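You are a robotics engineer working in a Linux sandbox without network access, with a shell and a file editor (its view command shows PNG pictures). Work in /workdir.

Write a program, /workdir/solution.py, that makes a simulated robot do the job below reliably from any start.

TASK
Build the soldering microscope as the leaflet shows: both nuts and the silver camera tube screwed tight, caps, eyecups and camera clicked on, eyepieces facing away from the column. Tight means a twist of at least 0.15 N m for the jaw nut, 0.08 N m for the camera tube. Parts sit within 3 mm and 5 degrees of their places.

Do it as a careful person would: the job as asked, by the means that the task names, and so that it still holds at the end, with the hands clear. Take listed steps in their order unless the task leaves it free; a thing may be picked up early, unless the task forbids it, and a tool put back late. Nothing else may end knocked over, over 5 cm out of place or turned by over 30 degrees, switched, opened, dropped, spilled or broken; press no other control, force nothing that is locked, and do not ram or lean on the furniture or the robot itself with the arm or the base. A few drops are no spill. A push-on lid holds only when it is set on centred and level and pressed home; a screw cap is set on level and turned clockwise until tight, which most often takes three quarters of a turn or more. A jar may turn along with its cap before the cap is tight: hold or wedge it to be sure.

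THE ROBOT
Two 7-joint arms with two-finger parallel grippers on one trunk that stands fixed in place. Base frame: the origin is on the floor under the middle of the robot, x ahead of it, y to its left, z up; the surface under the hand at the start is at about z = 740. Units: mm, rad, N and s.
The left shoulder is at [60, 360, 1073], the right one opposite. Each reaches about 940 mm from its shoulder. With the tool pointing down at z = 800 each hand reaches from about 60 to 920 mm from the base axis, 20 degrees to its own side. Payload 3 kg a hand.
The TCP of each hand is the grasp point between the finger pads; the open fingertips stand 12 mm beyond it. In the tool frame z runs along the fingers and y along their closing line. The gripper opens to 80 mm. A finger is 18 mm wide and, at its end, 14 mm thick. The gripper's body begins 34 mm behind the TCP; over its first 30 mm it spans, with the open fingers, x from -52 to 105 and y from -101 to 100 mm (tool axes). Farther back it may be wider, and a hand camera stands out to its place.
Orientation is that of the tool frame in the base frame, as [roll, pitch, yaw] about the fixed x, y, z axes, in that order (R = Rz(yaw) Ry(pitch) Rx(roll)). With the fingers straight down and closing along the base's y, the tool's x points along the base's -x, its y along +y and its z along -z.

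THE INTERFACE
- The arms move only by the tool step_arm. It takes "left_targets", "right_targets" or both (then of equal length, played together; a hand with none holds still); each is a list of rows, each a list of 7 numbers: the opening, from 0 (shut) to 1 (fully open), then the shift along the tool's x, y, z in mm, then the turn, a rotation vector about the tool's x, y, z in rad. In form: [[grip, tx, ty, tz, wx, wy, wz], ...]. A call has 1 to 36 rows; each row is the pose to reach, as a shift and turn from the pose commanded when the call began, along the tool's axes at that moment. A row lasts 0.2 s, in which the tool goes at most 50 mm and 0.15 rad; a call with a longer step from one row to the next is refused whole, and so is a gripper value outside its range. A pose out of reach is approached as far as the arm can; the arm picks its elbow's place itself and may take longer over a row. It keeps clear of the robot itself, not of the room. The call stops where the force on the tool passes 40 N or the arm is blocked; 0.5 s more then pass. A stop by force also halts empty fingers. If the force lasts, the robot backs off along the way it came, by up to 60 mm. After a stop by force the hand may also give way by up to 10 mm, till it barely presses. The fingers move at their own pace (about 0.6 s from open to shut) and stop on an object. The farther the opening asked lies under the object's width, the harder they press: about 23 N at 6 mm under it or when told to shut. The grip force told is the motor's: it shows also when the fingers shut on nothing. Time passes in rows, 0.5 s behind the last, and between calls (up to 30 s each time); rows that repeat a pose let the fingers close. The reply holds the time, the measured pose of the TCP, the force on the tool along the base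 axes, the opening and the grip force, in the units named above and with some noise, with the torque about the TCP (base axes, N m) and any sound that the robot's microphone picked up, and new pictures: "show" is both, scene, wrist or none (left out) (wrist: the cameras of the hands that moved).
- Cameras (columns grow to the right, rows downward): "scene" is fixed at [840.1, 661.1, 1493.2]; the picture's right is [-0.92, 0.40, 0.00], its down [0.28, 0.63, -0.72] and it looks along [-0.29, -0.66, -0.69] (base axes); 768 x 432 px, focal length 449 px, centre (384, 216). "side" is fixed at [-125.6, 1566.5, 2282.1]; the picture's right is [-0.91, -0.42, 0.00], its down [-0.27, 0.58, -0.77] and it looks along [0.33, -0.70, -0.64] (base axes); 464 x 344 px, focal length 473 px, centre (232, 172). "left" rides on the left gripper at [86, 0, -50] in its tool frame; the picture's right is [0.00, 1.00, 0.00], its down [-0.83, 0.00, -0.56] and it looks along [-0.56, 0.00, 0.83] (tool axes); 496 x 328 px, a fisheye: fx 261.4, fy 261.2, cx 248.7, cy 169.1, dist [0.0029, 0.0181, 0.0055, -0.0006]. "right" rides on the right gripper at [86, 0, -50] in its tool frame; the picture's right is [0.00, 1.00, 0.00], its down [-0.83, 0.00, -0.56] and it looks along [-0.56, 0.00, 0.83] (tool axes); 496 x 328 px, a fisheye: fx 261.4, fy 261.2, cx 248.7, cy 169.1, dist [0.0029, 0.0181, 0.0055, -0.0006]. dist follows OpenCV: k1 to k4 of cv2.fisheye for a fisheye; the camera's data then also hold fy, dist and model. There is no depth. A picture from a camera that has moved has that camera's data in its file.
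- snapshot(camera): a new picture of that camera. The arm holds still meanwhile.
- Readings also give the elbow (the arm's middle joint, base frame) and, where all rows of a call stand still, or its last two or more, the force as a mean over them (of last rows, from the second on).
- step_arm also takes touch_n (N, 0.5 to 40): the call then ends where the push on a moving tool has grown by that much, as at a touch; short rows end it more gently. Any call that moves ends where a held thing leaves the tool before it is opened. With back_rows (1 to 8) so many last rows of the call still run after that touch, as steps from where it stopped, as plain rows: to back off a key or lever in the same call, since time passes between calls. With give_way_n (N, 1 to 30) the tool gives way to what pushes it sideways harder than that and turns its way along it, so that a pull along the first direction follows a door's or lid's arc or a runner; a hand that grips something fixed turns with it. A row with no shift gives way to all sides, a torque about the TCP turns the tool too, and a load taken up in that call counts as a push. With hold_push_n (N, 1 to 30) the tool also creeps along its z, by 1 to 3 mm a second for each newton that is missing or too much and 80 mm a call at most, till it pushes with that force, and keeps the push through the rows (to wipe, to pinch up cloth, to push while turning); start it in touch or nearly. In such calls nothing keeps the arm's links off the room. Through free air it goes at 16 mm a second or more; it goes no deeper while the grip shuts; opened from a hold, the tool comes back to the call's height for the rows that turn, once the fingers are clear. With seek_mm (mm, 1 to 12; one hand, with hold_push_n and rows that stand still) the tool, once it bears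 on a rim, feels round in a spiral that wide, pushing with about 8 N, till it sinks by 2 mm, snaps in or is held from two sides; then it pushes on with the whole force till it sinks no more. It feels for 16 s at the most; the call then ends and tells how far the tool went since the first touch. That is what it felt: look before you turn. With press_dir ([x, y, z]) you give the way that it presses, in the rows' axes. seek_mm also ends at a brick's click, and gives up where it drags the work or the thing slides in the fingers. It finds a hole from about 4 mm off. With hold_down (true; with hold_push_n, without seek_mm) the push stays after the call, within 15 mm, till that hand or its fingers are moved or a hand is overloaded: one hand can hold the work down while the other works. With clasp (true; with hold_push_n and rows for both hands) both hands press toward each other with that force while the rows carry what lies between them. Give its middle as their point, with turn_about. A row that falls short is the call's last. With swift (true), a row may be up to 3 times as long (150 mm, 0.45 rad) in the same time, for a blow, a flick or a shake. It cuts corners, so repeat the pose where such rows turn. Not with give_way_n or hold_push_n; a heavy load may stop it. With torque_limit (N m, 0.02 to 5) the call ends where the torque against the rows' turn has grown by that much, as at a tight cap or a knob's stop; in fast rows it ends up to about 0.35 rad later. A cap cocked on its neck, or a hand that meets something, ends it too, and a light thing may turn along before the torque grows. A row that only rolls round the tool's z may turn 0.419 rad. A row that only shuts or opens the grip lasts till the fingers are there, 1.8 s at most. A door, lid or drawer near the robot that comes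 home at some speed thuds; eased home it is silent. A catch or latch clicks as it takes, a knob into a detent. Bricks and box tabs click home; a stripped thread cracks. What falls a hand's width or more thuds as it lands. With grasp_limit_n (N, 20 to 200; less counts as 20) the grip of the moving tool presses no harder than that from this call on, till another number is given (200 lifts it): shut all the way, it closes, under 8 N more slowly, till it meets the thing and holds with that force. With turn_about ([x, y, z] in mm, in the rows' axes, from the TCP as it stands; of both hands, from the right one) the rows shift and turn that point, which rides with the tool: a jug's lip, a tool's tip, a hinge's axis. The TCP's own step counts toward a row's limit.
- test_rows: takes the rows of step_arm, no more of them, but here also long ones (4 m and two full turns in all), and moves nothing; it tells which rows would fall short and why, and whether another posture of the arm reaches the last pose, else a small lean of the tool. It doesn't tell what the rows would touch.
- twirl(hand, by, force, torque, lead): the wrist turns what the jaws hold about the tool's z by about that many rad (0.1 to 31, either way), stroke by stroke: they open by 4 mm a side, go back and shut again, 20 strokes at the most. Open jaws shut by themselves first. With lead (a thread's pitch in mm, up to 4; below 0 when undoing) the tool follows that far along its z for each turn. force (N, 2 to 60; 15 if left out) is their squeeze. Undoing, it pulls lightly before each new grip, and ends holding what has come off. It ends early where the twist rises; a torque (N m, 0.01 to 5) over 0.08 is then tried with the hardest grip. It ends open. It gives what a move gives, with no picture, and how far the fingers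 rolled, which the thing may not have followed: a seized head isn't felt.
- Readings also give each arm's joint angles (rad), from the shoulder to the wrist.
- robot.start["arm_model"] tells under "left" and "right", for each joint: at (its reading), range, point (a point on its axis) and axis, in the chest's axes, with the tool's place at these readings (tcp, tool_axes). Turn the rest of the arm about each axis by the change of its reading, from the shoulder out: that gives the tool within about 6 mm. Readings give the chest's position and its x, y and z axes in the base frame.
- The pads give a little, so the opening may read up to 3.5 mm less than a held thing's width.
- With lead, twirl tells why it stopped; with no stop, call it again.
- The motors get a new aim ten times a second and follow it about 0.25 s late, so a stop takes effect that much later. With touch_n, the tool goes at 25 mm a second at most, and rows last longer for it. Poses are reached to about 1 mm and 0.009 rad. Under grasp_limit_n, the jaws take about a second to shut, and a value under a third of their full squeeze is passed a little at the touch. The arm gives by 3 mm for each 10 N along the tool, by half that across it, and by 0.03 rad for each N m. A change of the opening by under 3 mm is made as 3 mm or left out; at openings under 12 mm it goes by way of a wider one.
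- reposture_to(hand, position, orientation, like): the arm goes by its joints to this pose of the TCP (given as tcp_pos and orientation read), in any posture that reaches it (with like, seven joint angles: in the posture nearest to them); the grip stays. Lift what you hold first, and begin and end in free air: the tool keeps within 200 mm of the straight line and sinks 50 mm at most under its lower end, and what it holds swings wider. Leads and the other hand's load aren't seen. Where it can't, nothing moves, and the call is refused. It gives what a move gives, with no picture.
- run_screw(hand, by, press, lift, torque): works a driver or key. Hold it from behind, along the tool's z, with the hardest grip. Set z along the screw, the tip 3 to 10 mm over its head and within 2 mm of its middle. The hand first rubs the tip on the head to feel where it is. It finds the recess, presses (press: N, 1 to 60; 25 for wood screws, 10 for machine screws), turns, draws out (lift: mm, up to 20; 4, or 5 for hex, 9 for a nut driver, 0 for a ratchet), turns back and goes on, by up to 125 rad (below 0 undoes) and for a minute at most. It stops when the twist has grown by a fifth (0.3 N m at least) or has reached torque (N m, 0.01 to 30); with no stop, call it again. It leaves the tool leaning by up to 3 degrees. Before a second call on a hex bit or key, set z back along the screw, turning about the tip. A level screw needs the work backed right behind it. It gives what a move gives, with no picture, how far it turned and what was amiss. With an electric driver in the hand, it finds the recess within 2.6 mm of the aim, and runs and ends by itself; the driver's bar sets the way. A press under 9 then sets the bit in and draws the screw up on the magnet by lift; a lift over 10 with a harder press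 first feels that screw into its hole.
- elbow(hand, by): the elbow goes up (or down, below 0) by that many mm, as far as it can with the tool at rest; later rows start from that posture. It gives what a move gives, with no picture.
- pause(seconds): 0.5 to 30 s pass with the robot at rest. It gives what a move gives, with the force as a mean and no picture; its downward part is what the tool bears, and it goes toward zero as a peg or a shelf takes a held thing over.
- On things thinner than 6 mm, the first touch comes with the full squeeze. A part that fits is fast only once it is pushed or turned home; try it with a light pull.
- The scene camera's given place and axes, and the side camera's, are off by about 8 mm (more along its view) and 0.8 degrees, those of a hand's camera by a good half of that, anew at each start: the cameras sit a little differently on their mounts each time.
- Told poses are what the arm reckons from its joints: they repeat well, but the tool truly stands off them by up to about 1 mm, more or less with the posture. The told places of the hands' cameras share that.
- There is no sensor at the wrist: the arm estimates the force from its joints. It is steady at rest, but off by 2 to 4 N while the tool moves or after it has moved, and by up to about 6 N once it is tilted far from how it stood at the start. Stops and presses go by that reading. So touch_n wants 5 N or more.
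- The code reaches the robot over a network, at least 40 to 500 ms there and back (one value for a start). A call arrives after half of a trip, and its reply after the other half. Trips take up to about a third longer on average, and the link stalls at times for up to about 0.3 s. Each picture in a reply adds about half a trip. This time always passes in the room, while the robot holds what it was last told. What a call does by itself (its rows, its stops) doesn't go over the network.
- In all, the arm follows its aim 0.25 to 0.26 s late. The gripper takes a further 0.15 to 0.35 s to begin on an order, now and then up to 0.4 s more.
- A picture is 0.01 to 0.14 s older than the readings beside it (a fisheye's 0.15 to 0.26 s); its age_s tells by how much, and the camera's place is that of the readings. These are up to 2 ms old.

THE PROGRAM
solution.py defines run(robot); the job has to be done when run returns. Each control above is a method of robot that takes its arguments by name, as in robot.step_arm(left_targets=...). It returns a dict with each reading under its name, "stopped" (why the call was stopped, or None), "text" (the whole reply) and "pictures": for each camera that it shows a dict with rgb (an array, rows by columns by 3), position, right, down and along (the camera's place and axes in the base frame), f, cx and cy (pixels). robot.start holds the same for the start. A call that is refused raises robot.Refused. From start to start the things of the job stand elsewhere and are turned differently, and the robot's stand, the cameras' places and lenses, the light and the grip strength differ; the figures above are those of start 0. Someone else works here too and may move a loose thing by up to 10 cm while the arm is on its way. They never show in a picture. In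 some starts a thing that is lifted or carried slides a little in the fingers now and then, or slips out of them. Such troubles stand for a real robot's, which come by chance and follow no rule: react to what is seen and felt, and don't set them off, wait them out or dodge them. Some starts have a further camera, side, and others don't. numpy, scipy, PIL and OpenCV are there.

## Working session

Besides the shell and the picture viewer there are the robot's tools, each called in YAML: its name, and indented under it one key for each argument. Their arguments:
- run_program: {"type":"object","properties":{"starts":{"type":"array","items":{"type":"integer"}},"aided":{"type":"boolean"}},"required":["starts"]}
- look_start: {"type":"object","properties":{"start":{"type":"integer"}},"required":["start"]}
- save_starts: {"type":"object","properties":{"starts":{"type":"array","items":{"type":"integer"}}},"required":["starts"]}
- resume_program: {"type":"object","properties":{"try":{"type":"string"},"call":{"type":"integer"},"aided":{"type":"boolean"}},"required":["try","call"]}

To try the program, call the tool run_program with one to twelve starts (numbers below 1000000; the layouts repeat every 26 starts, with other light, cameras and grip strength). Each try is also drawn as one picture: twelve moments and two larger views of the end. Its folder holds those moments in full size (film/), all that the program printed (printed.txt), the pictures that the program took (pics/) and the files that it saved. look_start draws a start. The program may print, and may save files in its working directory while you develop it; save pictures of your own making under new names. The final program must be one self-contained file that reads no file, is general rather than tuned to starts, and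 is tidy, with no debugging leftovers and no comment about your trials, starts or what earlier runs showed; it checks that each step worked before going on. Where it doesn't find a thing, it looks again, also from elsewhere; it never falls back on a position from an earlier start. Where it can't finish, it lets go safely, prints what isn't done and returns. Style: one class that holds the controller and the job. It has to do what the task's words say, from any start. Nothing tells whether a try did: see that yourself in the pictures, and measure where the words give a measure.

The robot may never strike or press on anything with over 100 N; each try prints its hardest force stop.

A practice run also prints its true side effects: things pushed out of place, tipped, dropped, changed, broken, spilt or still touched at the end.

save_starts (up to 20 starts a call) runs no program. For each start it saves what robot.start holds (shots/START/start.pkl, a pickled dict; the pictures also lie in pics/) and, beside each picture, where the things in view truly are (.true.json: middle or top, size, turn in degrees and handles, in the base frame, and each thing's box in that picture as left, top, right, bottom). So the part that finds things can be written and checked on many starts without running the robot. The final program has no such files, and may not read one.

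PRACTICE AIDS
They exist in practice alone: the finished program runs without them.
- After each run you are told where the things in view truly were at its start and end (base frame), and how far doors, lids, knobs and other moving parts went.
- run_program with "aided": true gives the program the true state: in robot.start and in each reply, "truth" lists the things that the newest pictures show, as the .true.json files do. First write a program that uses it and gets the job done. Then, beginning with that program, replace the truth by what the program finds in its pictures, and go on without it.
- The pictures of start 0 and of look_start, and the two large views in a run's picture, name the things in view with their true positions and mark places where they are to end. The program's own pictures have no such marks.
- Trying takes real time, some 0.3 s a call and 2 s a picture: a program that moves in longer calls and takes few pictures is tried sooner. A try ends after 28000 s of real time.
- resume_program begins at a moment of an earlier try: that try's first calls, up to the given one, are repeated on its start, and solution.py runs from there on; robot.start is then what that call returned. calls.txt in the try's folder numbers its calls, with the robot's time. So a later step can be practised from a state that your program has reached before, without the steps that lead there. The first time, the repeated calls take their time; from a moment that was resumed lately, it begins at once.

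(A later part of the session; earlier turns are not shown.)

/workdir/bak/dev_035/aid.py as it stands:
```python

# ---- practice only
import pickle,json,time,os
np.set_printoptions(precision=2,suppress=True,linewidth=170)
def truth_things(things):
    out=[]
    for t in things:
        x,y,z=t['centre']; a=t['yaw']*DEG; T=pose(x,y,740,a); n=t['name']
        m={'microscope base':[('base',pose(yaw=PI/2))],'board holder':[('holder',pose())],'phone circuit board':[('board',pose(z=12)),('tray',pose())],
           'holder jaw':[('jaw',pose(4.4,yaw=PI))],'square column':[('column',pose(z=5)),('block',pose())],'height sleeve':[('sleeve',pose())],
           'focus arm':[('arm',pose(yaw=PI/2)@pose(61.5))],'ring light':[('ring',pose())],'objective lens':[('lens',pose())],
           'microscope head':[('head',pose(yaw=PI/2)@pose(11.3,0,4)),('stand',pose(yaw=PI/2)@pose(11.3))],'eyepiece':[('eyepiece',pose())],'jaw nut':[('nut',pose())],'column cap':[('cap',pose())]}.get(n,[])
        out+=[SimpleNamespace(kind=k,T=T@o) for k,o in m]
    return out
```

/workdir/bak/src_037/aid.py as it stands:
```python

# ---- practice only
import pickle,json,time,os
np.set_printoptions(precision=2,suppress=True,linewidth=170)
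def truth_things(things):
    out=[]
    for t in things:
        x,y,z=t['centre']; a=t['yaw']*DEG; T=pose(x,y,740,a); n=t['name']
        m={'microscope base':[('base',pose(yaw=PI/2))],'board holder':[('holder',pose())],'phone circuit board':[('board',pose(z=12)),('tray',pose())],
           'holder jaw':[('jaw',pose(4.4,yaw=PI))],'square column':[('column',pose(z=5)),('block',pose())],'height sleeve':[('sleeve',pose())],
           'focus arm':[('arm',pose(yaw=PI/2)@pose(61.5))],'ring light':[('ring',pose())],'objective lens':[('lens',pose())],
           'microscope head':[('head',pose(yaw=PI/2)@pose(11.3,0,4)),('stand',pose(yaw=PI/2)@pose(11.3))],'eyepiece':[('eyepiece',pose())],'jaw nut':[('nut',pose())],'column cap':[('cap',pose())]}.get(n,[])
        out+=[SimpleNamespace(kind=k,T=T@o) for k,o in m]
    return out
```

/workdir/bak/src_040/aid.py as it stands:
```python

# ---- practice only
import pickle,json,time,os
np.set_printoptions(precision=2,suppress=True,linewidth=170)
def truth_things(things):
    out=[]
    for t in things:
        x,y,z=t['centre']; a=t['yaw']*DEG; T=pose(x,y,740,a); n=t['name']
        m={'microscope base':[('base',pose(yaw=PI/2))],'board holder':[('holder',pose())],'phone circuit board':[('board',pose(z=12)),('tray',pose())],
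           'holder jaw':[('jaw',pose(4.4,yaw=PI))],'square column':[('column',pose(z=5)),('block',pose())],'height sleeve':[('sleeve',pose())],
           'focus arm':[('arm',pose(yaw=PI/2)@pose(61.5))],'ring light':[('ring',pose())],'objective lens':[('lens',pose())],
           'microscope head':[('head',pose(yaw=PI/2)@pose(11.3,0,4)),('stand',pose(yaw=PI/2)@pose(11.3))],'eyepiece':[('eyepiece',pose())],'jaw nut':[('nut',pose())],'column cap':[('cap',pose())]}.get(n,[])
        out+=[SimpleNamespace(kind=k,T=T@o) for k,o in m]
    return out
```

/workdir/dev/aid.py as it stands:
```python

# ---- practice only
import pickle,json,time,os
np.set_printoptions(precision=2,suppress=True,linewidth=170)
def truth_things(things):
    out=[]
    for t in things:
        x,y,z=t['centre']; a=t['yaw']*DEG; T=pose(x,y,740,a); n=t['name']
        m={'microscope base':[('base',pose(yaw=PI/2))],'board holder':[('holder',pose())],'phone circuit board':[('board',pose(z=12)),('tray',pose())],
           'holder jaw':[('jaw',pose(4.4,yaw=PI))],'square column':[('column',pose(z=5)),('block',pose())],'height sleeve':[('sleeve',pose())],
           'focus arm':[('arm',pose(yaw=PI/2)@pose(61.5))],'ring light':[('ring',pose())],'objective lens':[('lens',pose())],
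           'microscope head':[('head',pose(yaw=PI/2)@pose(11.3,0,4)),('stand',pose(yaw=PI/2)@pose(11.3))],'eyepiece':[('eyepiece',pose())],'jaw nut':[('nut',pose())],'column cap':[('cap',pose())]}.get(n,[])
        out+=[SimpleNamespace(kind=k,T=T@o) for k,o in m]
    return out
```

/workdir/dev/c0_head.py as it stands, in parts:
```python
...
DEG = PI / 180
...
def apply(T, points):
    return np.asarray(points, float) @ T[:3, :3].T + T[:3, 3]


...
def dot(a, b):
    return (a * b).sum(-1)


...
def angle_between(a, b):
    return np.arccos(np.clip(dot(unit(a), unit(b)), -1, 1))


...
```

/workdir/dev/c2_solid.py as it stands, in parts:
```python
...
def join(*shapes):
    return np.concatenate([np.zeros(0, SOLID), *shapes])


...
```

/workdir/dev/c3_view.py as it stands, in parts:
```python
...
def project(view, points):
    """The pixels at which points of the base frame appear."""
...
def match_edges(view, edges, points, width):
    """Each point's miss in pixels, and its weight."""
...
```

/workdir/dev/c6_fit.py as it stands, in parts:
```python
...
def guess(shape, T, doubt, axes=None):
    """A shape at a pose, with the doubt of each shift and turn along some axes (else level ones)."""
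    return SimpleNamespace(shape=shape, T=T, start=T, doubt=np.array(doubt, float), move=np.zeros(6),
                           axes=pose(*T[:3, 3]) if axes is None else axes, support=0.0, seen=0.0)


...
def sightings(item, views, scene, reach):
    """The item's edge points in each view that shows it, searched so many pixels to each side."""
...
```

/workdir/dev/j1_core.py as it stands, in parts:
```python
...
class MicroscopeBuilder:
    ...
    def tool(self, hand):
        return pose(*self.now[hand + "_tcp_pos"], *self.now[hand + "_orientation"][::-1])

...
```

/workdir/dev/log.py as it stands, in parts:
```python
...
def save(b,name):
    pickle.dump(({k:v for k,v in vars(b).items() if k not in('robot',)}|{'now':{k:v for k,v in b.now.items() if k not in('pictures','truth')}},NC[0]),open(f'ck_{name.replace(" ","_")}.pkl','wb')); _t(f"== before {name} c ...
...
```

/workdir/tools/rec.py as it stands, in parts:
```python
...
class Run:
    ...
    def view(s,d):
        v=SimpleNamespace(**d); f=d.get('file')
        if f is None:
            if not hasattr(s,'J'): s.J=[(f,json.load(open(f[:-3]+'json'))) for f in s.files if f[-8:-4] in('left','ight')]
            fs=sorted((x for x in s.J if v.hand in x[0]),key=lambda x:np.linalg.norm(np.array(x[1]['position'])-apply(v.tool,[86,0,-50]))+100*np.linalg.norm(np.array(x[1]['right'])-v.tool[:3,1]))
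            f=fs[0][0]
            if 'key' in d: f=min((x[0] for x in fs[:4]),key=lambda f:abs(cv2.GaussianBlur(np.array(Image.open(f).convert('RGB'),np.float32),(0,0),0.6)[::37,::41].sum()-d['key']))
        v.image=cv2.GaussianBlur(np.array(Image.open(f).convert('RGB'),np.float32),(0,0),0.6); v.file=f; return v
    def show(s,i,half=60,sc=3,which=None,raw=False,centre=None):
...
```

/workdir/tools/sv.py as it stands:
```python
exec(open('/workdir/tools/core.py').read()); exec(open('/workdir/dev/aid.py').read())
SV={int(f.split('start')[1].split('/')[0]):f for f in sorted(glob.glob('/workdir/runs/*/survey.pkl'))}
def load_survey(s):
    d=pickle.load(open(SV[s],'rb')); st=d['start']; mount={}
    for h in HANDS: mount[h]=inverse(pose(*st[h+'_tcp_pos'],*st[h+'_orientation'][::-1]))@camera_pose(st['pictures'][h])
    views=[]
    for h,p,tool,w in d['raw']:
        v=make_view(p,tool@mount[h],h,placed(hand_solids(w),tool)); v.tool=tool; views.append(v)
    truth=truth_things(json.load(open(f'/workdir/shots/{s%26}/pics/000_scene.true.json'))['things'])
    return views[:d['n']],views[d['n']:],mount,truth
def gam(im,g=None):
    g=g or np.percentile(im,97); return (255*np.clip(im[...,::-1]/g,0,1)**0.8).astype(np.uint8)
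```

```bash
cd /workdir; sed -n '/== before column/,/== before sleeve/p' runs/049_start166/trace.txt | cut -c1-170 | head -64; sed -n '/== before column/,/== before sleeve/p' runs/049_start166/trace.txt | grep "^\*" | cut -c1-120
```

```text
== before column call 386 clock 818.6 cpu 123
* pick column [779.1  111.6  744.61] left 30 [  0.   0. 183.] 0.0 0.2 0.2
  #387 repos l [] p=[675.1 -14.1 989.7] F=[ 0.5  1.5 -0.3] Tz=0.09 w=33.1 g=0.1 t=824.5 
  #388 repos l [] p=[778.7 111.6 998. ] F=[-0.1  0.6  0.8] Tz=0.01 w=33.1 g=0.0 t=826.4 
  #389 step_ l ['show'] p=[778.8 111.5 998. ] F=[-0.1  0.5  0.8] Tz=0.01 w=30.1 g=0.0 t=827.6 
  [104] pick column sup 0.40 seen 15 move [-1.62 -0.38 -0.02  0.   -0.    0.19] err [0.44 0.45 0.7 ]
  #390 step_ l ['show'] p=[777.7 111.4 953.1] F=[0.9 1.1 1. ] Tz=-0.1 w=30.1 g=0.1 t=829.2 
  [105] pick column sup 0.61 seen 22 move [ 2.18 -0.11 -0.26  0.    0.   -0.39] err [0.41 0.35 0.57]
  [106] pick column sup 0.55 seen 37 move [-0.13  0.02 -0.25  0.   -0.    0.03] err [0.36 0.31 0.55]
  #391 step_ l ['touch_n'] p=[779.7 110.8 927.5] F=[0.4 1.6 1.1] Tz=-0.2 w=30.1 g=0.2 t=831.2 
  #392 step_ l [] p=[779.6 110.7 927. ] F=[0.6 1.7 1.1] Tz=-0.25 w=19.9 g=26.9 t=832.7 
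  #393 step_ l [] p=[779.9 110.8 941.6] F=[ 0.   0.8 -2.9] Tz=-0.26 w=19.9 g=27.3 t=833.9 
  #394 step_ l [] p=[780.  111.1 997.3] F=[-0.5  1.  -1.8] Tz=-0.17 w=19.9 g=27.2 t=835.0 
  #395 step_ l ['show'] p=[779.7 110.8 997.6] F=[-1.   0.6 -1.6] Tz=-0.16 w=19.9 g=27.4 t=836.2 
  [107] centre_camera column sup 0.68 seen 26 move [-0.38 -0.07  0.31  0.   -0.1   0.  ] err [0.56 0.3  0.44]
  [108] gauge column sup 0.62 seen 27 move [-0.03 -0.    0.05  0.   -0.03  0.  ] err [0.19 0.17 0.18]
  [109] gauge column sup 0.69 seen 27 move [-0.65 -0.    0.49  0.07 -0.07  0.02] err [0.68 0.25 0.51]
  [110] gauge column sup 0.70 seen 27 move [-0.72 -0.    0.54  0.07 -0.06  0.02] err [0.71 0.25 0.53]
  #396 repos l [] p=[ 781.9  -68.6 1042.6] F=[ 0.8  1.4 -2. ] Tz=-0.09 w=19.9 g=27.4 t=838.2 
  #397 step_ l ['show'] p=[ 781.5  -68.6 1042.5] F=[ 0.2  0.8 -1.5] Tz=-0.06 w=19.9 g=26.8 t=839.5 
  #398 step_ l ['show'] p=[ 844.9  -17.9 1042.5] F=[-0.4  1.3 -1.6] Tz=-0.15 w=19.9 g=27.3 t=841.5 
  #399 step_ l ['show'] p=[ 747.8 -121.5 1042.9] F=[ 0.8  0.6 -1.6] Tz=-0.18 w=19.9 g=27.6 t=843.5 
  #400 step_ l [] p=[ 780.5  -69.9 1042.9] F=[ 0.3  0.5 -0.7] Tz=0.02 w=19.9 g=27.7 t=844.6 
  [111] gauge column sup 0.46 seen 89 move [-0.15  0.    0.02 -0.   -0.3   0.03] err [0.24 0.19 0.24]
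  [112] gauge column sup 0.51 seen 98 move [-1.39 -0.   -0.53  0.03  2.52  0.06] err [0.54 0.21 0.39]
  [113] gauge column sup 0.51 seen 98 move [-1.49 -0.   -0.48  0.03  2.54  0.06] err [0.55 0.21 0.4 ]
* slid column [-1.5 -0.5  2.5]
  [114] locate_work base sup 0.57 seen 273 move [-0.62 -1.04 -0.51 -0.01  0.    0.24] err [0.36 0.38 0.53]
  [115] line_up base sup 0.58 seen 267 move [-0.04 -0.01 -0.06 -0.08  0.04  0.01] err [0.3  0.32 0.28]
  #401 step_ l [] p=[ 783.6  -68.1 1006.9] F=[-0.5  0.8 -0.8] Tz=-0.09 w=19.9 g=27.1 t=845.9 
  #402 step_ l ['show'] p=[ 783.9  -68.2 1004.3] F=[-0.2  1.1 -1.5] Tz=0.0 w=19.9 g=26.8 t=847.1 
  [116] gauge column sup 0.49 seen 34 move [-0.01  0.01  0.01 -0.    0.   -0.  ] err [0.19 0.17 0.18]
  [117] gauge column sup 0.56 seen 38 move [-0.64  0.02  0.63  0.01  0.71 -0.01] err [0.85 0.25 0.58]
  [118] gauge column sup 0.57 seen 38 move [-0.9   0.03  0.8   0.01  0.75 -0.01] err [0.89 0.25 0.6 ]
  #403 step_ l ['touch_n'] p=[784.1 -68.3 995.4] F=[ 0.6  0.3 -1.4] Tz=0.12 w=19.9 g=26.8 t=848.7 
  #404 step_ l ['touch_n'] p=[783.2 -68.9 991.6] F=[0.9 1.1 1.7] Tz=0.04 w=19.9 g=27.0 t=850.8 stopped in row 7 (left hand): touch
  #405 step_ l [] p=[783.3 -68.8 991.7] F=[ 0.9  1.1 -0.5] Tz=0.03 w=19.9 g=27.2 t=851.9 
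  #406 step_ l ['show'] p=[783.3 -68.9 992. ] F=[ 0.8  1.1 -0.5] Tz=0.03 w=19.9 g=26.9 t=853.2 
  [119] gauge column sup 0.59 seen 36 move [ 0.01 -0.   -0.   -0.    0.04 -0.  ] err [0.19 0.17 0.18]
  [120] gauge column sup 0.64 seen 37 move [-0.6   0.01  0.43 -0.04  0.25 -0.03] err [0.81 0.25 0.56]
  [121] gauge column sup 0.65 seen 37 move [-0.78  0.01  0.54 -0.03  0.27 -0.03] err [0.87 0.25 0.59]
  #407 step_ l ['hold_push_n', 'press_dir', 'seek_mm'] p=[781.7 -69.7 991.5] F=[1.7 0.8 5.3] Tz=0.0 w=19.9 g=27.0 t=870.6 the left tool went since the first touch: [-1.9,
  #408 step_ l [] p=[781.7 -69.7 991.6] F=[1.5 0.4 3.5] Tz=0.01 w=19.9 g=26.8 t=871.8 
  #409 step_ l ['show'] p=[781.6 -69.7 991.6] F=[1.4 0.5 3.3] Tz=0.01 w=19.9 g=26.8 t=873.1 
  [122] gauge column sup 0.62 seen 37 move [-0.06 -0.   -0.01  0.   -0.04 -0.  ] err [0.19 0.17 0.18]
  [123] gauge column sup 0.68 seen 36 move [-0.37 -0.01  0.01  0.06 -0.16  0.01] err [0.77 0.25 0.54]
  [124] gauge column sup 0.68 seen 36 move [-0.42 -0.01  0.03  0.06 -0.16  0.01] err [0.81 0.25 0.56]
* inserted False [-0.78  0.89 49.25 -0.16  0.85  0.25] []
  #410 step_ l [] p=[ 780.7  -70.4 1001.8] F=[ 0.5  0.4 -2.8] Tz=-0.06 w=19.9 g=27.0 t=874.5 
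  #411 step_ l [] p=[ 781.2  -69.7 1037.8] F=[ 0.1  0.5 -1.7] Tz=0.06 w=19.9 g=27.5 t=875.5 
  #412 step_ l ['show'] p=[ 780.9  -70.2 1038.2] F=[ 0.3  0.7 -2.3] Tz=0.02 w=19.9 g=27.2 t=876.8 
  #413 step_ l ['show'] p=[ 843.8  -18.8 1037.3] F=[ 0.2  1.9 -1.5] Tz=-0.15 w=19.9 g=27.0 t=878.8 
  #414 step_ l ['show'] p=[ 747.5 -123.  1039.1] F=[ 0.8  0.6 -1.3] Tz=-0.08 w=19.9 g=27.1 t=880.7 
  #415 step_ l [] p=[ 780.7  -70.9 1038.4] F=[-0.3  0.3 -0.8] Tz=-0.06 w=19.9 g=26.4 t=881.8 
  [125] gauge column sup 0.49 seen 94 move [-0.03 -0.01 -0.12  0.05 -0.36  0.03] err [0.25 0.19 0.23]
  [126] gauge column sup 0.59 seen 82 move [ 2.09 -0.08 -2.3  -0.11 -2.79 -0.03] err [0.62 0.22 0.44]
  [127] gauge column sup 0.63 seen 78 move [ 2.93 -0.01 -2.84  0.01 -2.9   0.03] err [0.62 0.22 0.44]
  [128] locate_work base sup 0.55 seen 264 move [ 0.07  0.22  0.17 -0.    0.01 -0.08] err [0.36 0.38 0.51]
  [129] line_up base sup 0.55 seen 263 move [ 0.01  0.04  0.02 -0.03  0.06 -0.01] err [0.3  0.32 0.27]
  #416 step_ l [] p=[ 782.2  -69.8 1000.3] F=[-0.7  0.9 -1.9] Tz=-0.13 w=19.9 g=26.4 t=883.3 
  #417 step_ l ['show'] p=[782.1 -69.7 999.8] F=[-0.5  0.9 -1.5] Tz=-0.15 w=19.9 g=27.3 t=884.6 
  [130] gauge column sup 0.47 seen 35 move [-0.02 -0.   -0.02 -0.   -0.01 -0.  ] err [0.19 0.17 0.18]
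  [131] gauge column sup 0.55 seen 36 move [-0.18 -0.    0.52  0.02  1.42  0.  ] err [0.87 0.25 0.59]
  [132] gauge column sup 0.55 seen 36 move [-0.45  0.01  0.7   0.01  1.46 -0.  ] err [0.97 0.25 0.65]
* pick column [779.1  111.6  744.61] left 30 [  0.   0. 183.] 0.0 0.2 0.2
* slid column [-1.5 -0.5  2.5]
* inserted False [-0.78  0.89 49.25 -0.16  0.85  0.25] []
* inserted False [ 2.08 -1.17 48.66  0.28 -0.03 -0.25] []
* inserted False [ 0.32  0.32 48.8  -0.02  0.68  0.27] []
* inserted False [-0.4   1.46 49.14  0.23 -0.21  0.25] []
* TROUBLE it does not go on
* ASIDE column [780. 111.]
* slid column [ 1.4  0.5 -2.9]
* pick column [779.53 111.14 744.08] left 30 [  0.   0. 183.] 0.0 0.2 0.3
* slid column [-0.8 -1.   2.1]
* inserted False [ 0.85 -1.49 50.09  0.46 -0.2  -0.11] []
* inserted False [-0.63 -1.02 49.57  0.59  0.17 -0.15] []
* inserted False [ 0.96 -2.01 49.34  0.17  0.58  0.12] []
* inserted False [ 0.    1.36 49.28 -0.31  0.69  0.66] []
* TROUBLE it does not go on
* ASIDE column [780. 111.]
* slid column [ 1.8  0.1 -3.1]
* pick column [779.87 111.29 743.3 ] left 30 [  0.   0. 183.] 0.0 0.2 0.3
* slid column [ 0.4 -2.4  1.1]
* slid column [-1.  -1.1  2.4]
* inserted False [-0.74  1.9  50.24 -0.39  0.63  0.48] []
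* slid column [ 3.3 -2.9 -2.6]
* inserted True [ 1.72  0.69  4.22  0.07 -0.15  0.12] []
* off column [ 0.4  -0.05 -0.52 -0.12  0.13  0.06]
```

```bash
cd /workdir; cat tools/rec.py; sed -n '/== before column/,/== before sleeve/p' runs/049_start166/trace.txt | grep "gauge\|^\* \(ins\|slid\|pick\)\|seek" | cut -c1-110 | sed -n 22,64p
```

```text
exec(open('/workdir/tools/sv.py').read())
from PIL import Image
class Run:
    def __init__(s,n):
        s.d=sorted(glob.glob(f'/workdir/runs/{n}*'.replace('/*','')))[0]; s.R=pickle.load(open(s.d+'/rec.pkl','rb'))
        s.files=sorted(f for f in glob.glob(s.d+'/pics/*.png'))
    def view(s,d):
        v=SimpleNamespace(**d); f=d.get('file')
        if f is None:
            if not hasattr(s,'J'): s.J=[(f,json.load(open(f[:-3]+'json'))) for f in s.files if f[-8:-4] in('left','ight')]
            fs=sorted((x for x in s.J if v.hand in x[0]),key=lambda x:np.linalg.norm(np.array(x[1]['position'])-apply(v.tool,[86,0,-50]))+100*np.linalg.norm(np.array(x[1]['right'])-v.tool[:3,1]))
            f=fs[0][0]
            if 'key' in d: f=min((x[0] for x in fs[:4]),key=lambda f:abs(cv2.GaussianBlur(np.array(Image.open(f).convert('RGB'),np.float32),(0,0),0.6)[::37,::41].sum()-d['key']))
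        v.image=cv2.GaussianBlur(np.array(Image.open(f).convert('RGB'),np.float32),(0,0),0.6); v.file=f; return v
    def show(s,i,half=60,sc=3,which=None,raw=False,centre=None):
        r=s.R[i]; out=[]
        for k,d in enumerate(r['views']):
            if which is not None and k not in [w%len(r['views']) for w in which]: continue
            v=s.view(d); S=placed(r['shape'],r['T']); c=S['T'][:,:3,3].mean(0) if centre is None else apply(r['T'],centre)
            if raw: out.append(overlay(v,None,None,c,half,sc,label=f'{i} raw'))
            out.append(overlay(v,S,r['scene'],c,half,sc,label=f"{i} {r['who']} {r['kind']} {r['support']:.2f}"))
        return out
  [127] gauge column sup 0.63 seen 78 move [ 2.93 -0.01 -2.84  0.01 -2.9   0.03] err [0.62 0.22 0.44]
  [130] gauge column sup 0.47 seen 35 move [-0.02 -0.   -0.02 -0.   -0.01 -0.  ] err [0.19 0.17 0.18]
  [131] gauge column sup 0.55 seen 36 move [-0.18 -0.    0.52  0.02  1.42  0.  ] err [0.87 0.25 0.59]
  [132] gauge column sup 0.55 seen 36 move [-0.45  0.01  0.7   0.01  1.46 -0.  ] err [0.97 0.25 0.65]
  [133] gauge column sup 0.42 seen 35 move [ 0.03 -0.01  0.06  0.    0.    0.  ] err [0.19 0.17 0.18]
  [134] gauge column sup 0.56 seen 35 move [-0.05 -0.    0.46 -0.01  0.53 -0.01] err [0.84 0.25 0.58]
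  [135] gauge column sup 0.56 seen 37 move [-0.45  0.03  0.71 -0.05  0.59 -0.04] err [0.86 0.25 0.59]
  #422 step_ l ['hold_push_n', 'press_dir', 'seek_mm'] p=[780.8 -67.7 990.9] F=[-0.9 -2.   6.8] Tz=0.04 w=19.9
  [136] gauge column sup 0.45 seen 35 move [-0.03 -0.   -0.05 -0.    0.   -0.  ] err [0.19 0.17 0.18]
  [137] gauge column sup 0.58 seen 37 move [-0.08 -0.02  0.08  0.04  0.64  0.02] err [0.87 0.25 0.59]
  [138] gauge column sup 0.57 seen 37 move [-0.29 -0.    0.2   0.02  0.67  0.01] err [0.99 0.25 0.66]
* inserted False [ 2.08 -1.17 48.66  0.28 -0.03 -0.25] []
  [139] gauge column sup 0.53 seen 97 move [-0.06  0.01 -0.2  -0.09 -0.7  -0.05] err [0.25 0.19 0.22]
  [140] gauge column sup 0.57 seen 81 move [ 2.   -0.08 -2.26 -0.17 -2.74 -0.09] err [0.64 0.22 0.45]
  [141] gauge column sup 0.60 seen 81 move [ 3.01  0.03 -2.9  -0.06 -2.87 -0.05] err [0.62 0.22 0.44]
  [144] gauge column sup 0.51 seen 35 move [-0.02  0.   -0.04 -0.    0.01 -0.  ] err [0.19 0.17 0.18]
  [145] gauge column sup 0.63 seen 34 move [-0.18  0.01  0.17 -0.02  0.62 -0.02] err [0.83 0.25 0.57]
  [146] gauge column sup 0.63 seen 35 move [-0.22  0.02  0.19 -0.02  0.63 -0.02] err [0.89 0.25 0.6 ]
  [147] gauge column sup 0.72 seen 36 move [ 0.    0.   -0.03 -0.    0.03 -0.  ] err [0.19 0.17 0.17]
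  [148] gauge column sup 0.73 seen 36 move [-0.06  0.   -0.03 -0.02  0.1   0.  ] err [0.75 0.25 0.53]
  [149] gauge column sup 0.73 seen 36 move [-0.06  0.   -0.03 -0.02  0.1   0.  ] err [0.79 0.25 0.55]
  #437 step_ l ['hold_push_n', 'press_dir', 'seek_mm'] p=[781.3 -69.9 990.6] F=[2.4 0.7 5.2] Tz=-0.04 w=19.9 g
  [150] gauge column sup 0.67 seen 36 move [-0.01  0.   -0.02  0.    0.01  0.  ] err [0.19 0.17 0.17]
  [151] gauge column sup 0.67 seen 36 move [ 0.02  0.01 -0.08  0.03  0.01 -0.  ] err [0.77 0.25 0.54]
  [152] gauge column sup 0.67 seen 36 move [ 0.04  0.01 -0.1   0.03  0.01 -0.  ] err [0.81 0.25 0.56]
* inserted False [ 0.32  0.32 48.8  -0.02  0.68  0.27] []
  [153] gauge column sup 0.50 seen 97 move [ 0.06  0.   -0.06  0.05 -0.02  0.02] err [0.25 0.19 0.22]
  [154] gauge column sup 0.62 seen 84 move [ 2.56 -0.06 -2.47 -0.   -2.64 -0.02] err [0.62 0.22 0.44]
  [155] gauge column sup 0.68 seen 78 move [ 3.47 -0.02 -3.03  0.02 -2.76 -0.  ] err [0.61 0.22 0.44]
  [158] gauge column sup 0.46 seen 36 move [-0.01  0.   -0.   -0.   -0.01 -0.  ] err [0.19 0.17 0.18]
  [159] gauge column sup 0.55 seen 36 move [ 0.08  0.    0.25  0.02  0.87 -0.  ] err [0.86 0.25 0.59]
  [160] gauge column sup 0.55 seen 36 move [ 0.07  0.    0.26  0.02  0.87 -0.  ] err [0.93 0.25 0.63]
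  [161] gauge column sup 0.52 seen 36 move [-0.02  0.    0.01  0.   -0.04  0.  ] err [0.19 0.17 0.18]
  [162] gauge column sup 0.73 seen 34 move [ 0.24 -0.   -0.28  0.03 -0.47  0.01] err [0.77 0.25 0.54]
  [163] gauge column sup 0.73 seen 34 move [ 0.28  0.   -0.31  0.03 -0.48  0.01] err [0.81 0.25 0.56]
  #452 step_ l ['hold_push_n', 'press_dir', 'seek_mm'] p=[783.5 -70.9 990. ] F=[1.9 1.3 7.1] Tz=-0.12 w=19.9 g
  [164] gauge column sup 0.54 seen 28 move [ 0.    0.    0.02  0.   -0.01  0.  ] err [0.19 0.17 0.18]
  [165] gauge column sup 0.67 seen 34 move [ 0.18  0.   -0.3   0.06 -0.74  0.01] err [0.79 0.25 0.55]
  [166] gauge column sup 0.66 seen 33 move [ 0.24  0.   -0.34  0.06 -0.75  0.01] err [0.88 0.25 0.6 ]
* inserted False [-0.4   1.46 49.14  0.23 -0.21  0.25] []
  [167] gauge column sup 0.51 seen 25 move [ 0.02 -0.    0.02  0.   -0.    0.  ] err [0.19 0.17 0.18]
  [168] gauge column sup 0.70 seen 25 move [ 1.22 -0.01  0.72  0.   -2.78  0.  ] err [0.7  0.25 0.52]
  [169] gauge column sup 0.70 seen 25 move [ 1.29 -0.01  0.69  0.01 -2.79  0.  ] err [0.73 0.25 0.54]
```

```bash
cd /workdir; export OMP_NUM_THREADS=1 OPENBLAS_NUM_THREADS=1; grep -n "def overlay" -A22 tools/sv.py | head -40; cat > /tmp/v.py <<'E'
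exec(open('/workdir/tools/rec.py').read())
r=Run('049_start166')
ims=r.show(111,half=55,sc=3,raw=True,which=[0])+r.show(111,half=55,sc=3,which=[1,2])+r.show(113,half=55,sc=3,raw=True,which=[1])+r.show(113,half=55,sc=3,which=[0,2])
W=[np.asarray(i) for i in ims]; h=min(w.shape[0] for w in W); w_=min(w.shape[1] for w in W); W=[w[:h,:w_] for w in W]
Image.fromarray(np.vstack([np.hstack(W[:4]),np.hstack(W[4:])])).save('/workdir/view/col166.png')
E
python /tmp/v.py
```

```text
(no output)
```

View /workdir/view/col166.png

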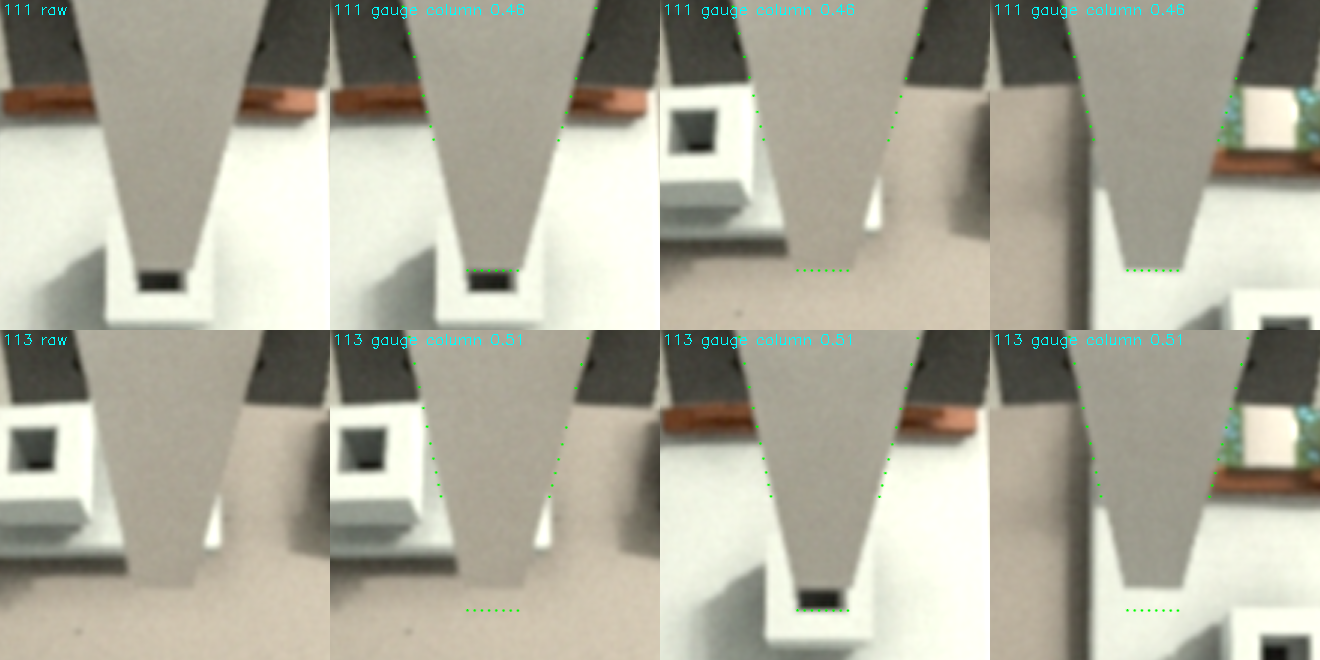

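```bash
cd /workdir; sed -n '/^def visible_edges/,$p' dev/c3_view.py; cat dev/c6_fit.py
```

```text
def visible_edges(view, solids, others, pitch=3.5):
    """The edge points that the view should show clearly, with the colour step across each."""
    eye = view.T[:3, 3]
    spacing = pitch * np.linalg.norm(solids["T"][:, :3, 3].mean(0) - eye) / view.focal[0]
    points, tangents, source = edge_points(solids, eye, spacing)
    scene = join(solids, others, view.blockers)
    pixels = project(view, points)
    way = project(view, points + 0.2 * tangents) - pixels
    far = np.linalg.norm(points - eye, axis=1)
    keep = in_picture(view, pixels, 5) & (np.linalg.norm(way, axis=1) > 0.06 * view.focal[0] / far)
    keep[keep] = cast(scene, eye, unit(points[keep] - eye))[0] > far[keep] - 1.0
    points, pixels, far, source, tangents = points[keep], pixels[keep], far[keep], source[keep], tangents[keep]
    across = unit(way[keep])[:, ::-1] * [1, -1]
    probes = pixels[:, None] + across[:, None] * np.array([-2.6, -0.5, 0.5, 2.6])[:, None]
    colour, vague, depth = shade(scene, eye, pixel_rays(view, probes.reshape(-1, 2)))
    colour, vague, depth = colour.reshape(-1, 4, 3), vague.reshape(-1, 4), depth.reshape(-1, 4)
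    steps = np.linalg.norm(np.diff(colour, axis=1), axis=2)
    unsure = vague[:, 1] | vague[:, 2]
    jump = abs(depth[:, 1] - depth[:, 2]) > 4
    contrast = np.where(unsure & (jump | (steps[:, 1] > 0.05)), np.maximum(steps[:, 1], 0.3), steps[:, 1])
    trust = np.clip(contrast / 0.6, 0, 1) * np.clip(1.3 - steps[:, ::2].max(1) / (contrast + 1e-6), 0, 1)
    trust = np.where(jump & (contrast < 0.15), 0.12, trust)
    trust *= np.where(jump | (points[:, 2] > TABLE_Z + 1.5), 1.0, 0.3)
    keep = (trust > 0.1) & (depth.min(1) > far - 25)
    step = unit(colour[:, 2] - colour[:, 1]) * (steps[:, 1] > np.where(unsure, 0.9, 0.3))[:, None]
    return SimpleNamespace(points=points[keep], pixels=pixels[keep], across=across[keep],
                           tangents=tangents[keep], step=step[keep], trust=trust[keep], source=source[keep])


def edge_strength(change, level, step):
    """How clearly a change of colour shows an expected step (of any kind, if that is zero)."""
    size = np.where(step.any(-1), dot(change, step), 0.8 * np.sqrt(dot(change, change)))
    return np.maximum(size, 0) / (0.05 * level + 3.0)


def find_edges(view, edges, reach):
    """Notes the four clearest colour steps across each edge point: their offsets and strengths."""
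    offsets = np.arange(-reach - 1, reach + 1.1, 0.5)
    along = edges.across[:, ::-1] * [1, -1]
    line = edges.pixels[:, None] + edges.across[:, None] * offsets[:, None]
    profile = sum(sample(view.image, line + k * along[:, None]) for k in (-1.1, 0, 1.1)) / 3
    level = profile.mean((1, 2))[:, None]
    strength = edge_strength(profile[:, 2:] - profile[:, :-2], level, edges.step[:, None])
    strength = ndimage.gaussian_filter1d(strength, 0.8, axis=1)
    before, mid, after = strength[:, :-2], strength[:, 1:-1], strength[:, 2:]
    peaks = np.where((mid > before) & (mid >= after), mid, 0)
    spot = offsets[2:-2] + 0.25 * (before - after) / np.minimum(before - 2 * mid + after, -1e-9)
    top = np.argsort(-peaks, axis=1)[:, :4]
    edges.strength = np.take_along_axis(peaks, top, 1)
    edges.offset = np.where(edges.strength > 0, np.take_along_axis(spot, top, 1), 99.0)


def edge_slopes(view, edges, points):
    """By how many pixels each point moves across its edge for a mm along each base axis."""
    pixels = project(view, points)
    return np.stack([dot(project(view, points + 0.1 * e) - pixels, edges.across) * 10 for e in np.eye(3)], 1)


def match_edges(view, edges, points, width):
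    """Each point's miss in pixels, and its weight."""
    misses = edges.offset - dot(project(view, points) - edges.pixels, edges.across)[:, None]
    clear = edges.strength ** 2 / (edges.strength ** 2 + 1)
    weights = clear * edges.strength / (edges.strength.max(1, keepdims=True) + 1e-6)
    weights = weights / (1 + (misses / width) ** 2) ** 2
    best = weights.argmax(1)[:, None]
    return np.take_along_axis(misses, best, 1)[:, 0], np.take_along_axis(weights, best, 1)[:, 0] * edges.trust


# ---------------------------------------------------------------- fitting shapes to pictures

VIEW_DOUBT = np.array([0.2, 0.2, 0.2, 0.0006, 0.0006, 0.0006])
MOUNT_DOUBT = np.array([6.0, 6.0, 6.0, 0.012, 0.012, 0.012])
TRIAL_MOVES = np.vstack([np.zeros(6), qmc.Halton(6, seed=0).random(1000) * 4 - 2])


def guess(shape, T, doubt, axes=None):
    """A shape at a pose, with the doubt of each shift and turn along some axes (else level ones)."""
    return SimpleNamespace(shape=shape, T=T, start=T, doubt=np.array(doubt, float), move=np.zeros(6),
                           axes=pose(*T[:3, 3]) if axes is None else axes, support=0.0, seen=0.0)


def level_doubt(shift, turn, height=0.5, tilt=1e-4):
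    return [shift, shift, height, tilt, tilt, turn]


def twist_slopes(axes, points, slope):
    """How the misses change with a small shift and turn of the points along some axes."""
    local = slope @ axes[:3, :3]
    return np.c_[local, np.cross(apply(inverse(axes), points), local)]


def set_move(item, move):
    item.move = move
    item.T = rigid(item.axes @ from_twist(move) @ inverse(item.axes) @ item.start)


def sightings(item, views, scene, reach):
    """The item's edge points in each view that shows it, searched so many pixels to each side."""
    found = []
    for k, view in enumerate(views):
        solids = placed(item.shape, item.T)
        centres = solids["T"][:, :3, 3]
        margin = np.linalg.norm(solids["half"], axis=1) / np.linalg.norm(centres - view.T[:3, 3], axis=1)
        if in_picture(view, project(view, centres), -margin[:, None] * view.focal[0]).any():
            edges = visible_edges(view, solids, scene)
            if len(edges.points) >= 5:
                find_edges(view, edges, reach)
                found.append((k, edges, apply(inverse(item.T), edges.points)))
    return found


def coarse_fit(item, views, scene):
    """Tries moves all over the item's range of doubt, improves the best few and keeps the best."""
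    radius = np.linalg.norm(apply(inverse(item.axes) @ item.T, item.shape["T"][:, :3, 3]), axis=1).max() + 15
    span = np.linalg.norm(item.doubt[:3]) + radius * np.linalg.norm(item.doubt[3:])
    nearest = min(np.linalg.norm(view.T[:3, 3] - item.axes[:3, 3]) for view in views)
    reach = int(np.clip(2 * span * views[0].focal[0] / nearest, 4, 26))
    rows = [np.c_[twist_slopes(item.axes, e.points, edge_slopes(views[k], e, e.points)) * item.doubt,
                  e.trust, e.offset, e.strength ** 2 / (e.strength ** 2 + 1)]
            for k, e, _ in sightings(item, views, scene, reach)]
    if not rows:
        return
    rows = np.vstack(rows).astype(np.float32)
    rows = rows[::1 + len(rows) // 450]
    slopes, trust, (offsets, clear) = rows[:, :6], rows[:, 6], np.split(rows[:, 7:], 2, 1)

    def judge(moves, width):
        misses = offsets - (moves.astype(np.float32) @ slopes.T)[..., None]
        agreement = clear / (1 + (misses / width) ** 2)
        return agreement.max(2) @ trust * (1 - 0.008 * dot(moves, moves)), misses, agreement

    moves = TRIAL_MOVES[np.r_[0, np.argsort(-judge(TRIAL_MOVES, 1 + reach / 10)[0])[:20]]]
    for width in np.geomspace(1 + reach / 8, 1, 9):
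        _, misses, agreement = judge(moves, width)
        best = agreement.argmax(2)[..., None]
        weights = np.take_along_axis(agreement, best, 2) ** 2 * trust[:, None] / width ** 2
        pull = (weights * np.take_along_axis(misses, best, 2))[..., 0] @ slopes - moves
        moves = moves + np.linalg.solve(slopes.T @ (weights * slopes) + np.eye(6), pull[..., None])[..., 0]
    set_move(item, moves[judge(moves, 1.0)[0].argmax()] * item.doubt)


def fine_fit(items, views, scene, widths=(2.0, 0.9), calibrate=False):
    """Moves the items till their edges lie on those in the views, and notes how well they do.

    Each view may be a little off. When calibrating, so may each camera's mount: these errors
    are returned.
    """
    doubt = np.concatenate([np.tile(MOUNT_DOUBT if calibrate else VIEW_DOUBT, 2),
                            np.tile(VIEW_DOUBT, len(views)), *[item.doubt for item in items]])
    state = np.zeros((2 + len(views) + len(items), 6))
    state[2 + len(views):] = [item.move for item in items]
    moved = [SimpleNamespace(**vars(view)) for view in views]
    for width in widths:
        seen = [sightings(item, moved, join(scene, *[placed(o.shape, o.T) for o in items if o is not item]),
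                          int(2 * width + 1)) for item in items]
        for _ in range(4):
            normal, pull = np.diag(doubt ** -2), -state.ravel() / doubt ** 2
            for i, item in enumerate(items):
                total, item.seen = 0.0, 0.0
                for k, edges, own in seen[i]:
                    points = apply(item.T, own)
                    miss, weight = match_edges(moved[k], edges, points, width)
                    slope = edge_slopes(moved[k], edges, points)
                    by_camera = -twist_slopes(moved[k].T, points, slope)
                    J = np.c_[by_camera, by_camera, twist_slopes(item.axes, points, slope)]
                    blocks = np.array([HANDS.index(views[k].hand), 2 + k, 2 + len(views) + i])
                    at = (6 * blocks[:, None] + np.arange(6)).ravel()
                    normal[np.ix_(at, at)] += J.T @ (J * weight[:, None]) / width ** 2
                    pull[at] += J.T @ (weight * miss) / width ** 2
                    total, item.seen = total + weight.sum(), item.seen + edges.trust.sum()
                item.support = total / (item.seen + 3)
            spread_left = np.linalg.inv(normal)
            state += (spread_left @ pull).reshape(-1, 6)
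            for k, view in enumerate(views):
                moved[k].T = view.T @ from_twist(state[HANDS.index(view.hand)] + state[2 + k])
            for i, item in enumerate(items, 2 + len(views)):
                set_move(item, state[i].copy())
                item.error = np.sqrt(np.diag(spread_left)[6 * i:6 * i + 6])
    return dict(zip(HANDS, state[:2]))


def fit(shape, T, doubt, views, scene, axes=None):
    item = guess(shape, T, doubt, axes)
    coarse_fit(item, views, scene)
    fine_fit([item], views, scene)
    return item


def evidence(item):
    """How much speaks for a fit: both the share and the amount of its edges that show."""
    return item.support * np.sqrt(item.seen)


def credit(item, views, scene, least=0.0):
    """How far to believe a fit, up to 1: the views have to show enough of it. Unless its edges leave
    no doubt, they also have to show its dark colours, or it gets only the least."""
    solids, votes = placed(item.shape, item.T), [np.ones(6)]
    for view in views if evidence(item) < 7 else ():
        corners, eye = project(view, surface_points(solids, 15)), view.T[:3, 3]
        runs = np.linspace(corners.min(0) - 25, corners.max(0) + 25, 40).T
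        pixels = np.stack(np.meshgrid(*runs), -1).reshape(-1, 2)
        pixels, others = pixels[in_picture(view, pixels)], join(scene, view.blockers)
        if len(pixels) > 100:
            behind, unknown, far = shade(others, eye, pixel_rays(view, pixels))
            colour, vague, depth = shade(join(solids, others), eye, pixel_rays(view, pixels))
            error, change = np.log((sample(view.image, pixels) + 1) / behind), np.minimum(np.log(colour / behind), 0)
            around = (depth == far) & ~unknown
            telling = (dot(change, change) > 0.8) & (colour.min(1) < 0.5) & ~vague & ~unknown
            if around.any():
                error -= np.median(error[around], 0)
                votes.append((dot(error, change) > 0.5 * dot(change, change))[telling])
    return np.clip((np.concatenate(votes).mean() / 0.65) ** 2, least, 1) * min(item.seen / 70, 1)


def depth_in_bench(item):
    return max(TABLE_Z - apply(item.T, surface_points(item.shape, 5))[:, 2].min(), 0)


def leaning_fit(item, views, scene):
    """The best fit near a level one for a shape that is propped up on something."""
    middle, fits = apply(item.T, item.shape["T"][:, :3, 3].mean(0)), []
    for rise, pitch, roll in product((4, 13), (-0.25, 0, 0.25), (-0.25, 0, 0.25)):
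        axes = pose(*middle + rise * UP)
        T = axes @ pose(pitch=pitch, roll=roll) @ pose(*-middle) @ item.T
        fits.append(fit(item.shape, T, [5, 5, 4, 0.09, 0.09, 0.1], views, scene, axes))
    return max([item, *[each for each in fits if depth_in_bench(each) < 3]], key=evidence)


def information(view, solids, others, axes):
    """How firmly a view would fix the shifts and turns of the solids along some axes."""
    edges = visible_edges(view, solids, others, 6.0)
    J = twist_slopes(axes, edges.points, edge_slopes(view, edges, edges.points))
    return J.T @ (J * edges.trust[:, None]) * 20 / (edges.trust.sum() + 20)
```

```bash
cd /workdir; export OMP_NUM_THREADS=1 OPENBLAS_NUM_THREADS=1; cat > /tmp/colres.py <<'E'
exec(open('/workdir/tools/rec.py').read())
def shown(r,V,T,width,part=None):
    it=guess(r['shape'],T,[1]*6); tot=0; out=[]; foot=0
    for k,e,own in sightings(it,V,join(),3):
        miss,w=match_edges(V[k],e,e.points,width); tot+=w.sum(); f=own[:,2]<1; foot+=w[f].sum()
        mid=project(V[k],apply(T,own*[0,0,1])); sign=np.sign(dot(e.pixels-mid,e.across)); g=(~f)&(abs(miss)<2)&(own[:,2]<170)
        out+=list((miss*sign)[g])
    return tot,foot,np.median(out) if out else 0
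for d in sorted(glob.glob('/workdir/runs/049_*')+glob.glob('/workdir/runs/04[01]_*'))[int(sys.argv[1])::2]:
    r=Run(d.split('/')[-1]); I=[i for i,x in enumerate(r.R) if x['who']=='gauge' and x['kind']=='column' and len(x['views'])==3 and x['doubt'][0]==0.3]
    for i in I[:3]:
        V=[r.view(v) for v in r.R[i]['views']]; s=''
        for j in (i,max(i+1,i+2,key=lambda j:r.R[j]['support'])):
            a=shown(r.R[j],V,r.R[j]['T'],0.9); b=shown(r.R[j],V,r.R[j]['T'],2.0); s+=f' | fine {a[0]:.0f} rough {b[0]:.0f} foot {b[1]:.0f} res {a[2]:.2f}'
        tip=np.linalg.norm(r.R[j]['T'][:3,3]-r.R[i]['T'][:3,3]); tilt=angle_between(r.R[i]['T'][:3,2],-V[-1].tool[:3,2])/DEG
        print(d[-12:],i,f't{tilt:.0f}',s,f'| tip {tip:.1f}',flush=True)
E
python /tmp/colres.py 0 > /tmp/a0 & python /tmp/colres.py 1 > /tmp/a1; wait; cat /tmp/a0 /tmp/a1 | sort
```

```text
040_start126 104 t15  | fine 68 rough 74 foot 9 res 0.07 | fine 66 rough 71 foot 9 res 0.03 | tip 0.9
040_start127 122 t0  | fine 55 rough 59 foot 10 res 0.07 | fine 53 rough 57 foot 10 res 0.05 | tip 1.1
040_start128 104 t0  | fine 88 rough 100 foot 10 res 0.09 | fine 88 rough 100 foot 10 res 0.09 | tip 0.0
040_start129 104 t1  | fine 81 rough 105 foot 11 res 0.17 | fine 112 rough 121 foot 11 res 0.11 | tip 0.4
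040_start130 104 t1  | fine 76 rough 95 foot 7 res 0.16 | fine 83 rough 97 foot 7 res 0.16 | tip 0.5
040_start131 112 t0  | fine 105 rough 128 foot 9 res 0.12 | fine 106 rough 122 foot 9 res 0.21 | tip 0.7
040_start132 115 t0  | fine 83 rough 93 foot 10 res 0.12 | fine 86 rough 93 foot 10 res 0.07 | tip 0.2
040_start133 113 t15  | fine 56 rough 81 foot 11 res -0.10 | fine 91 rough 107 foot 11 res 0.02 | tip 1.9
040_start134 163 t32  | fine 31 rough 42 foot 0 res -0.07 | fine 36 rough 50 foot 0 res 0.12 | tip 3.1
040_start135 114 t1  | fine 105 rough 129 foot 17 res -0.16 | fine 116 rough 134 foot 18 res -0.04 | tip 0.4
040_start136 115 t15  | fine 29 rough 53 foot 13 res 0.01 | fine 41 rough 64 foot 15 res 0.19 | tip 2.1
040_start151 104 t15  | fine 56 rough 67 foot 12 res 0.09 | fine 59 rough 69 foot 14 res 0.02 | tip 0.7
041_start137 104 t0  | fine 140 rough 157 foot 20 res 0.03 | fine 147 rough 160 foot 20 res 0.04 | tip 0.2
041_start138 104 t0  | fine 123 rough 141 foot 21 res -0.00 | fine 129 rough 145 foot 22 res -0.04 | tip 0.7
041_start139 106 t30  | fine 66 rough 71 foot 0 res -0.03 | fine 67 rough 71 foot 0 res 0.01 | tip 0.0
041_start140 104 t30  | fine 58 rough 65 foot 13 res -0.12 | fine 52 rough 61 foot 14 res 1.00 | tip 0.5
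041_start141 114 t45  | fine 13 rough 22 foot 0 res 0.00 | fine 20 rough 24 foot 0 res 0.00 | tip 12.8
041_start141 133 t46  | fine 24 rough 25 foot 0 res 0.00 | fine 21 rough 27 foot 0 res 0.00 | tip 5.6
041_start141 150 t46  | fine 23 rough 25 foot 0 res 0.00 | fine 23 rough 25 foot 0 res 0.00 | tip 1.2
041_start142 104 t15  | fine 51 rough 65 foot 14 res 0.11 | fine 58 rough 68 foot 14 res 0.06 | tip 0.1
041_start143 113 t30  | fine 52 rough 63 foot 12 res -0.45 | fine 60 rough 66 foot 12 res 0.00 | tip 1.0
041_start143 121 t30  | fine 54 rough 63 foot 12 res -0.98 | fine 60 rough 65 foot 12 res 0.00 | tip 0.8
041_start145 110 t1  | fine 137 rough 151 foot 21 res 0.02 | fine 142 rough 153 foot 21 res 0.01 | tip 0.1
041_start146 104 t0  | fine 115 rough 134 foot 21 res 0.18 | fine 130 rough 142 foot 21 res 0.02 | tip 0.3
041_start147 106 t0  | fine 50 rough 59 foot 9 res -0.02 | fine 48 rough 54 foot 9 res 0.05 | tip 0.8
041_start154 107 t0  | fine 147 rough 173 foot 15 res 0.02 | fine 158 rough 176 foot 15 res 0.05 | tip 0.5
041_start180 104 t0  | fine 101 rough 120 foot 9 res 0.10 | fine 103 rough 123 foot 9 res 0.12 | tip 0.3
049_start160 123 t30  | fine 60 rough 68 foot 0 res -0.10 | fine 62 rough 65 foot 0 res -0.01 | tip 0.1
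049_start161 121 t1  | fine 146 rough 159 foot 21 res 0.04 | fine 154 rough 164 foot 21 res -0.01 | tip 2.5
049_start162 121 t15  | fine 94 rough 104 foot 17 res 0.06 | fine 79 rough 87 foot 17 res -0.04 | tip 2.2
049_start163 113 t0  | fine 138 rough 149 foot 20 res 0.01 | fine 142 rough 152 foot 20 res -0.01 | tip 0.2
049_start164 115 t0  | fine 111 rough 119 foot 11 res 0.07 | fine 110 rough 119 foot 11 res 0.07 | tip 0.1
049_start165 111 t30  | fine 69 rough 75 foot 0 res 0.05 | fine 70 rough 75 foot 0 res 0.02 | tip 0.3
049_start166 111 t30  | fine 41 rough 46 foot 10 res -0.08 | fine 51 rough 62 foot 8 res -0.31 | tip 7.7
049_start166 125 t28  | fine 44 rough 56 foot 1 res -0.05 | fine 49 rough 57 foot 14 res 0.17 | tip 7.9
049_start166 139 t29  | fine 45 rough 59 foot 4 res -0.02 | fine 51 rough 59 foot 14 res 0.07 | tip 6.9
049_start167 122 t30  | fine 71 rough 76 foot 0 res 0.06 | fine 73 rough 76 foot 0 res -0.02 | tip 0.3
049_start168 119 t15  | fine 102 rough 110 foot 9 res -0.03 | fine 108 rough 126 foot 9 res 0.13 | tip 1.2
049_start179 121 t1  | fine 80 rough 101 foot 8 res 0.09 | fine 90 rough 109 foot 8 res 0.73 | tip 1.5
049_start181 115 t0  | fine 100 rough 117 foot 3 res -0.07 | fine 107 rough 120 foot 4 res -0.11 | tip 1.9
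049_start206 114 t1  | fine 37 rough 56 foot 7 res -0.47 | fine 55 rough 68 foot 6 res -0.27 | tip 3.3
```

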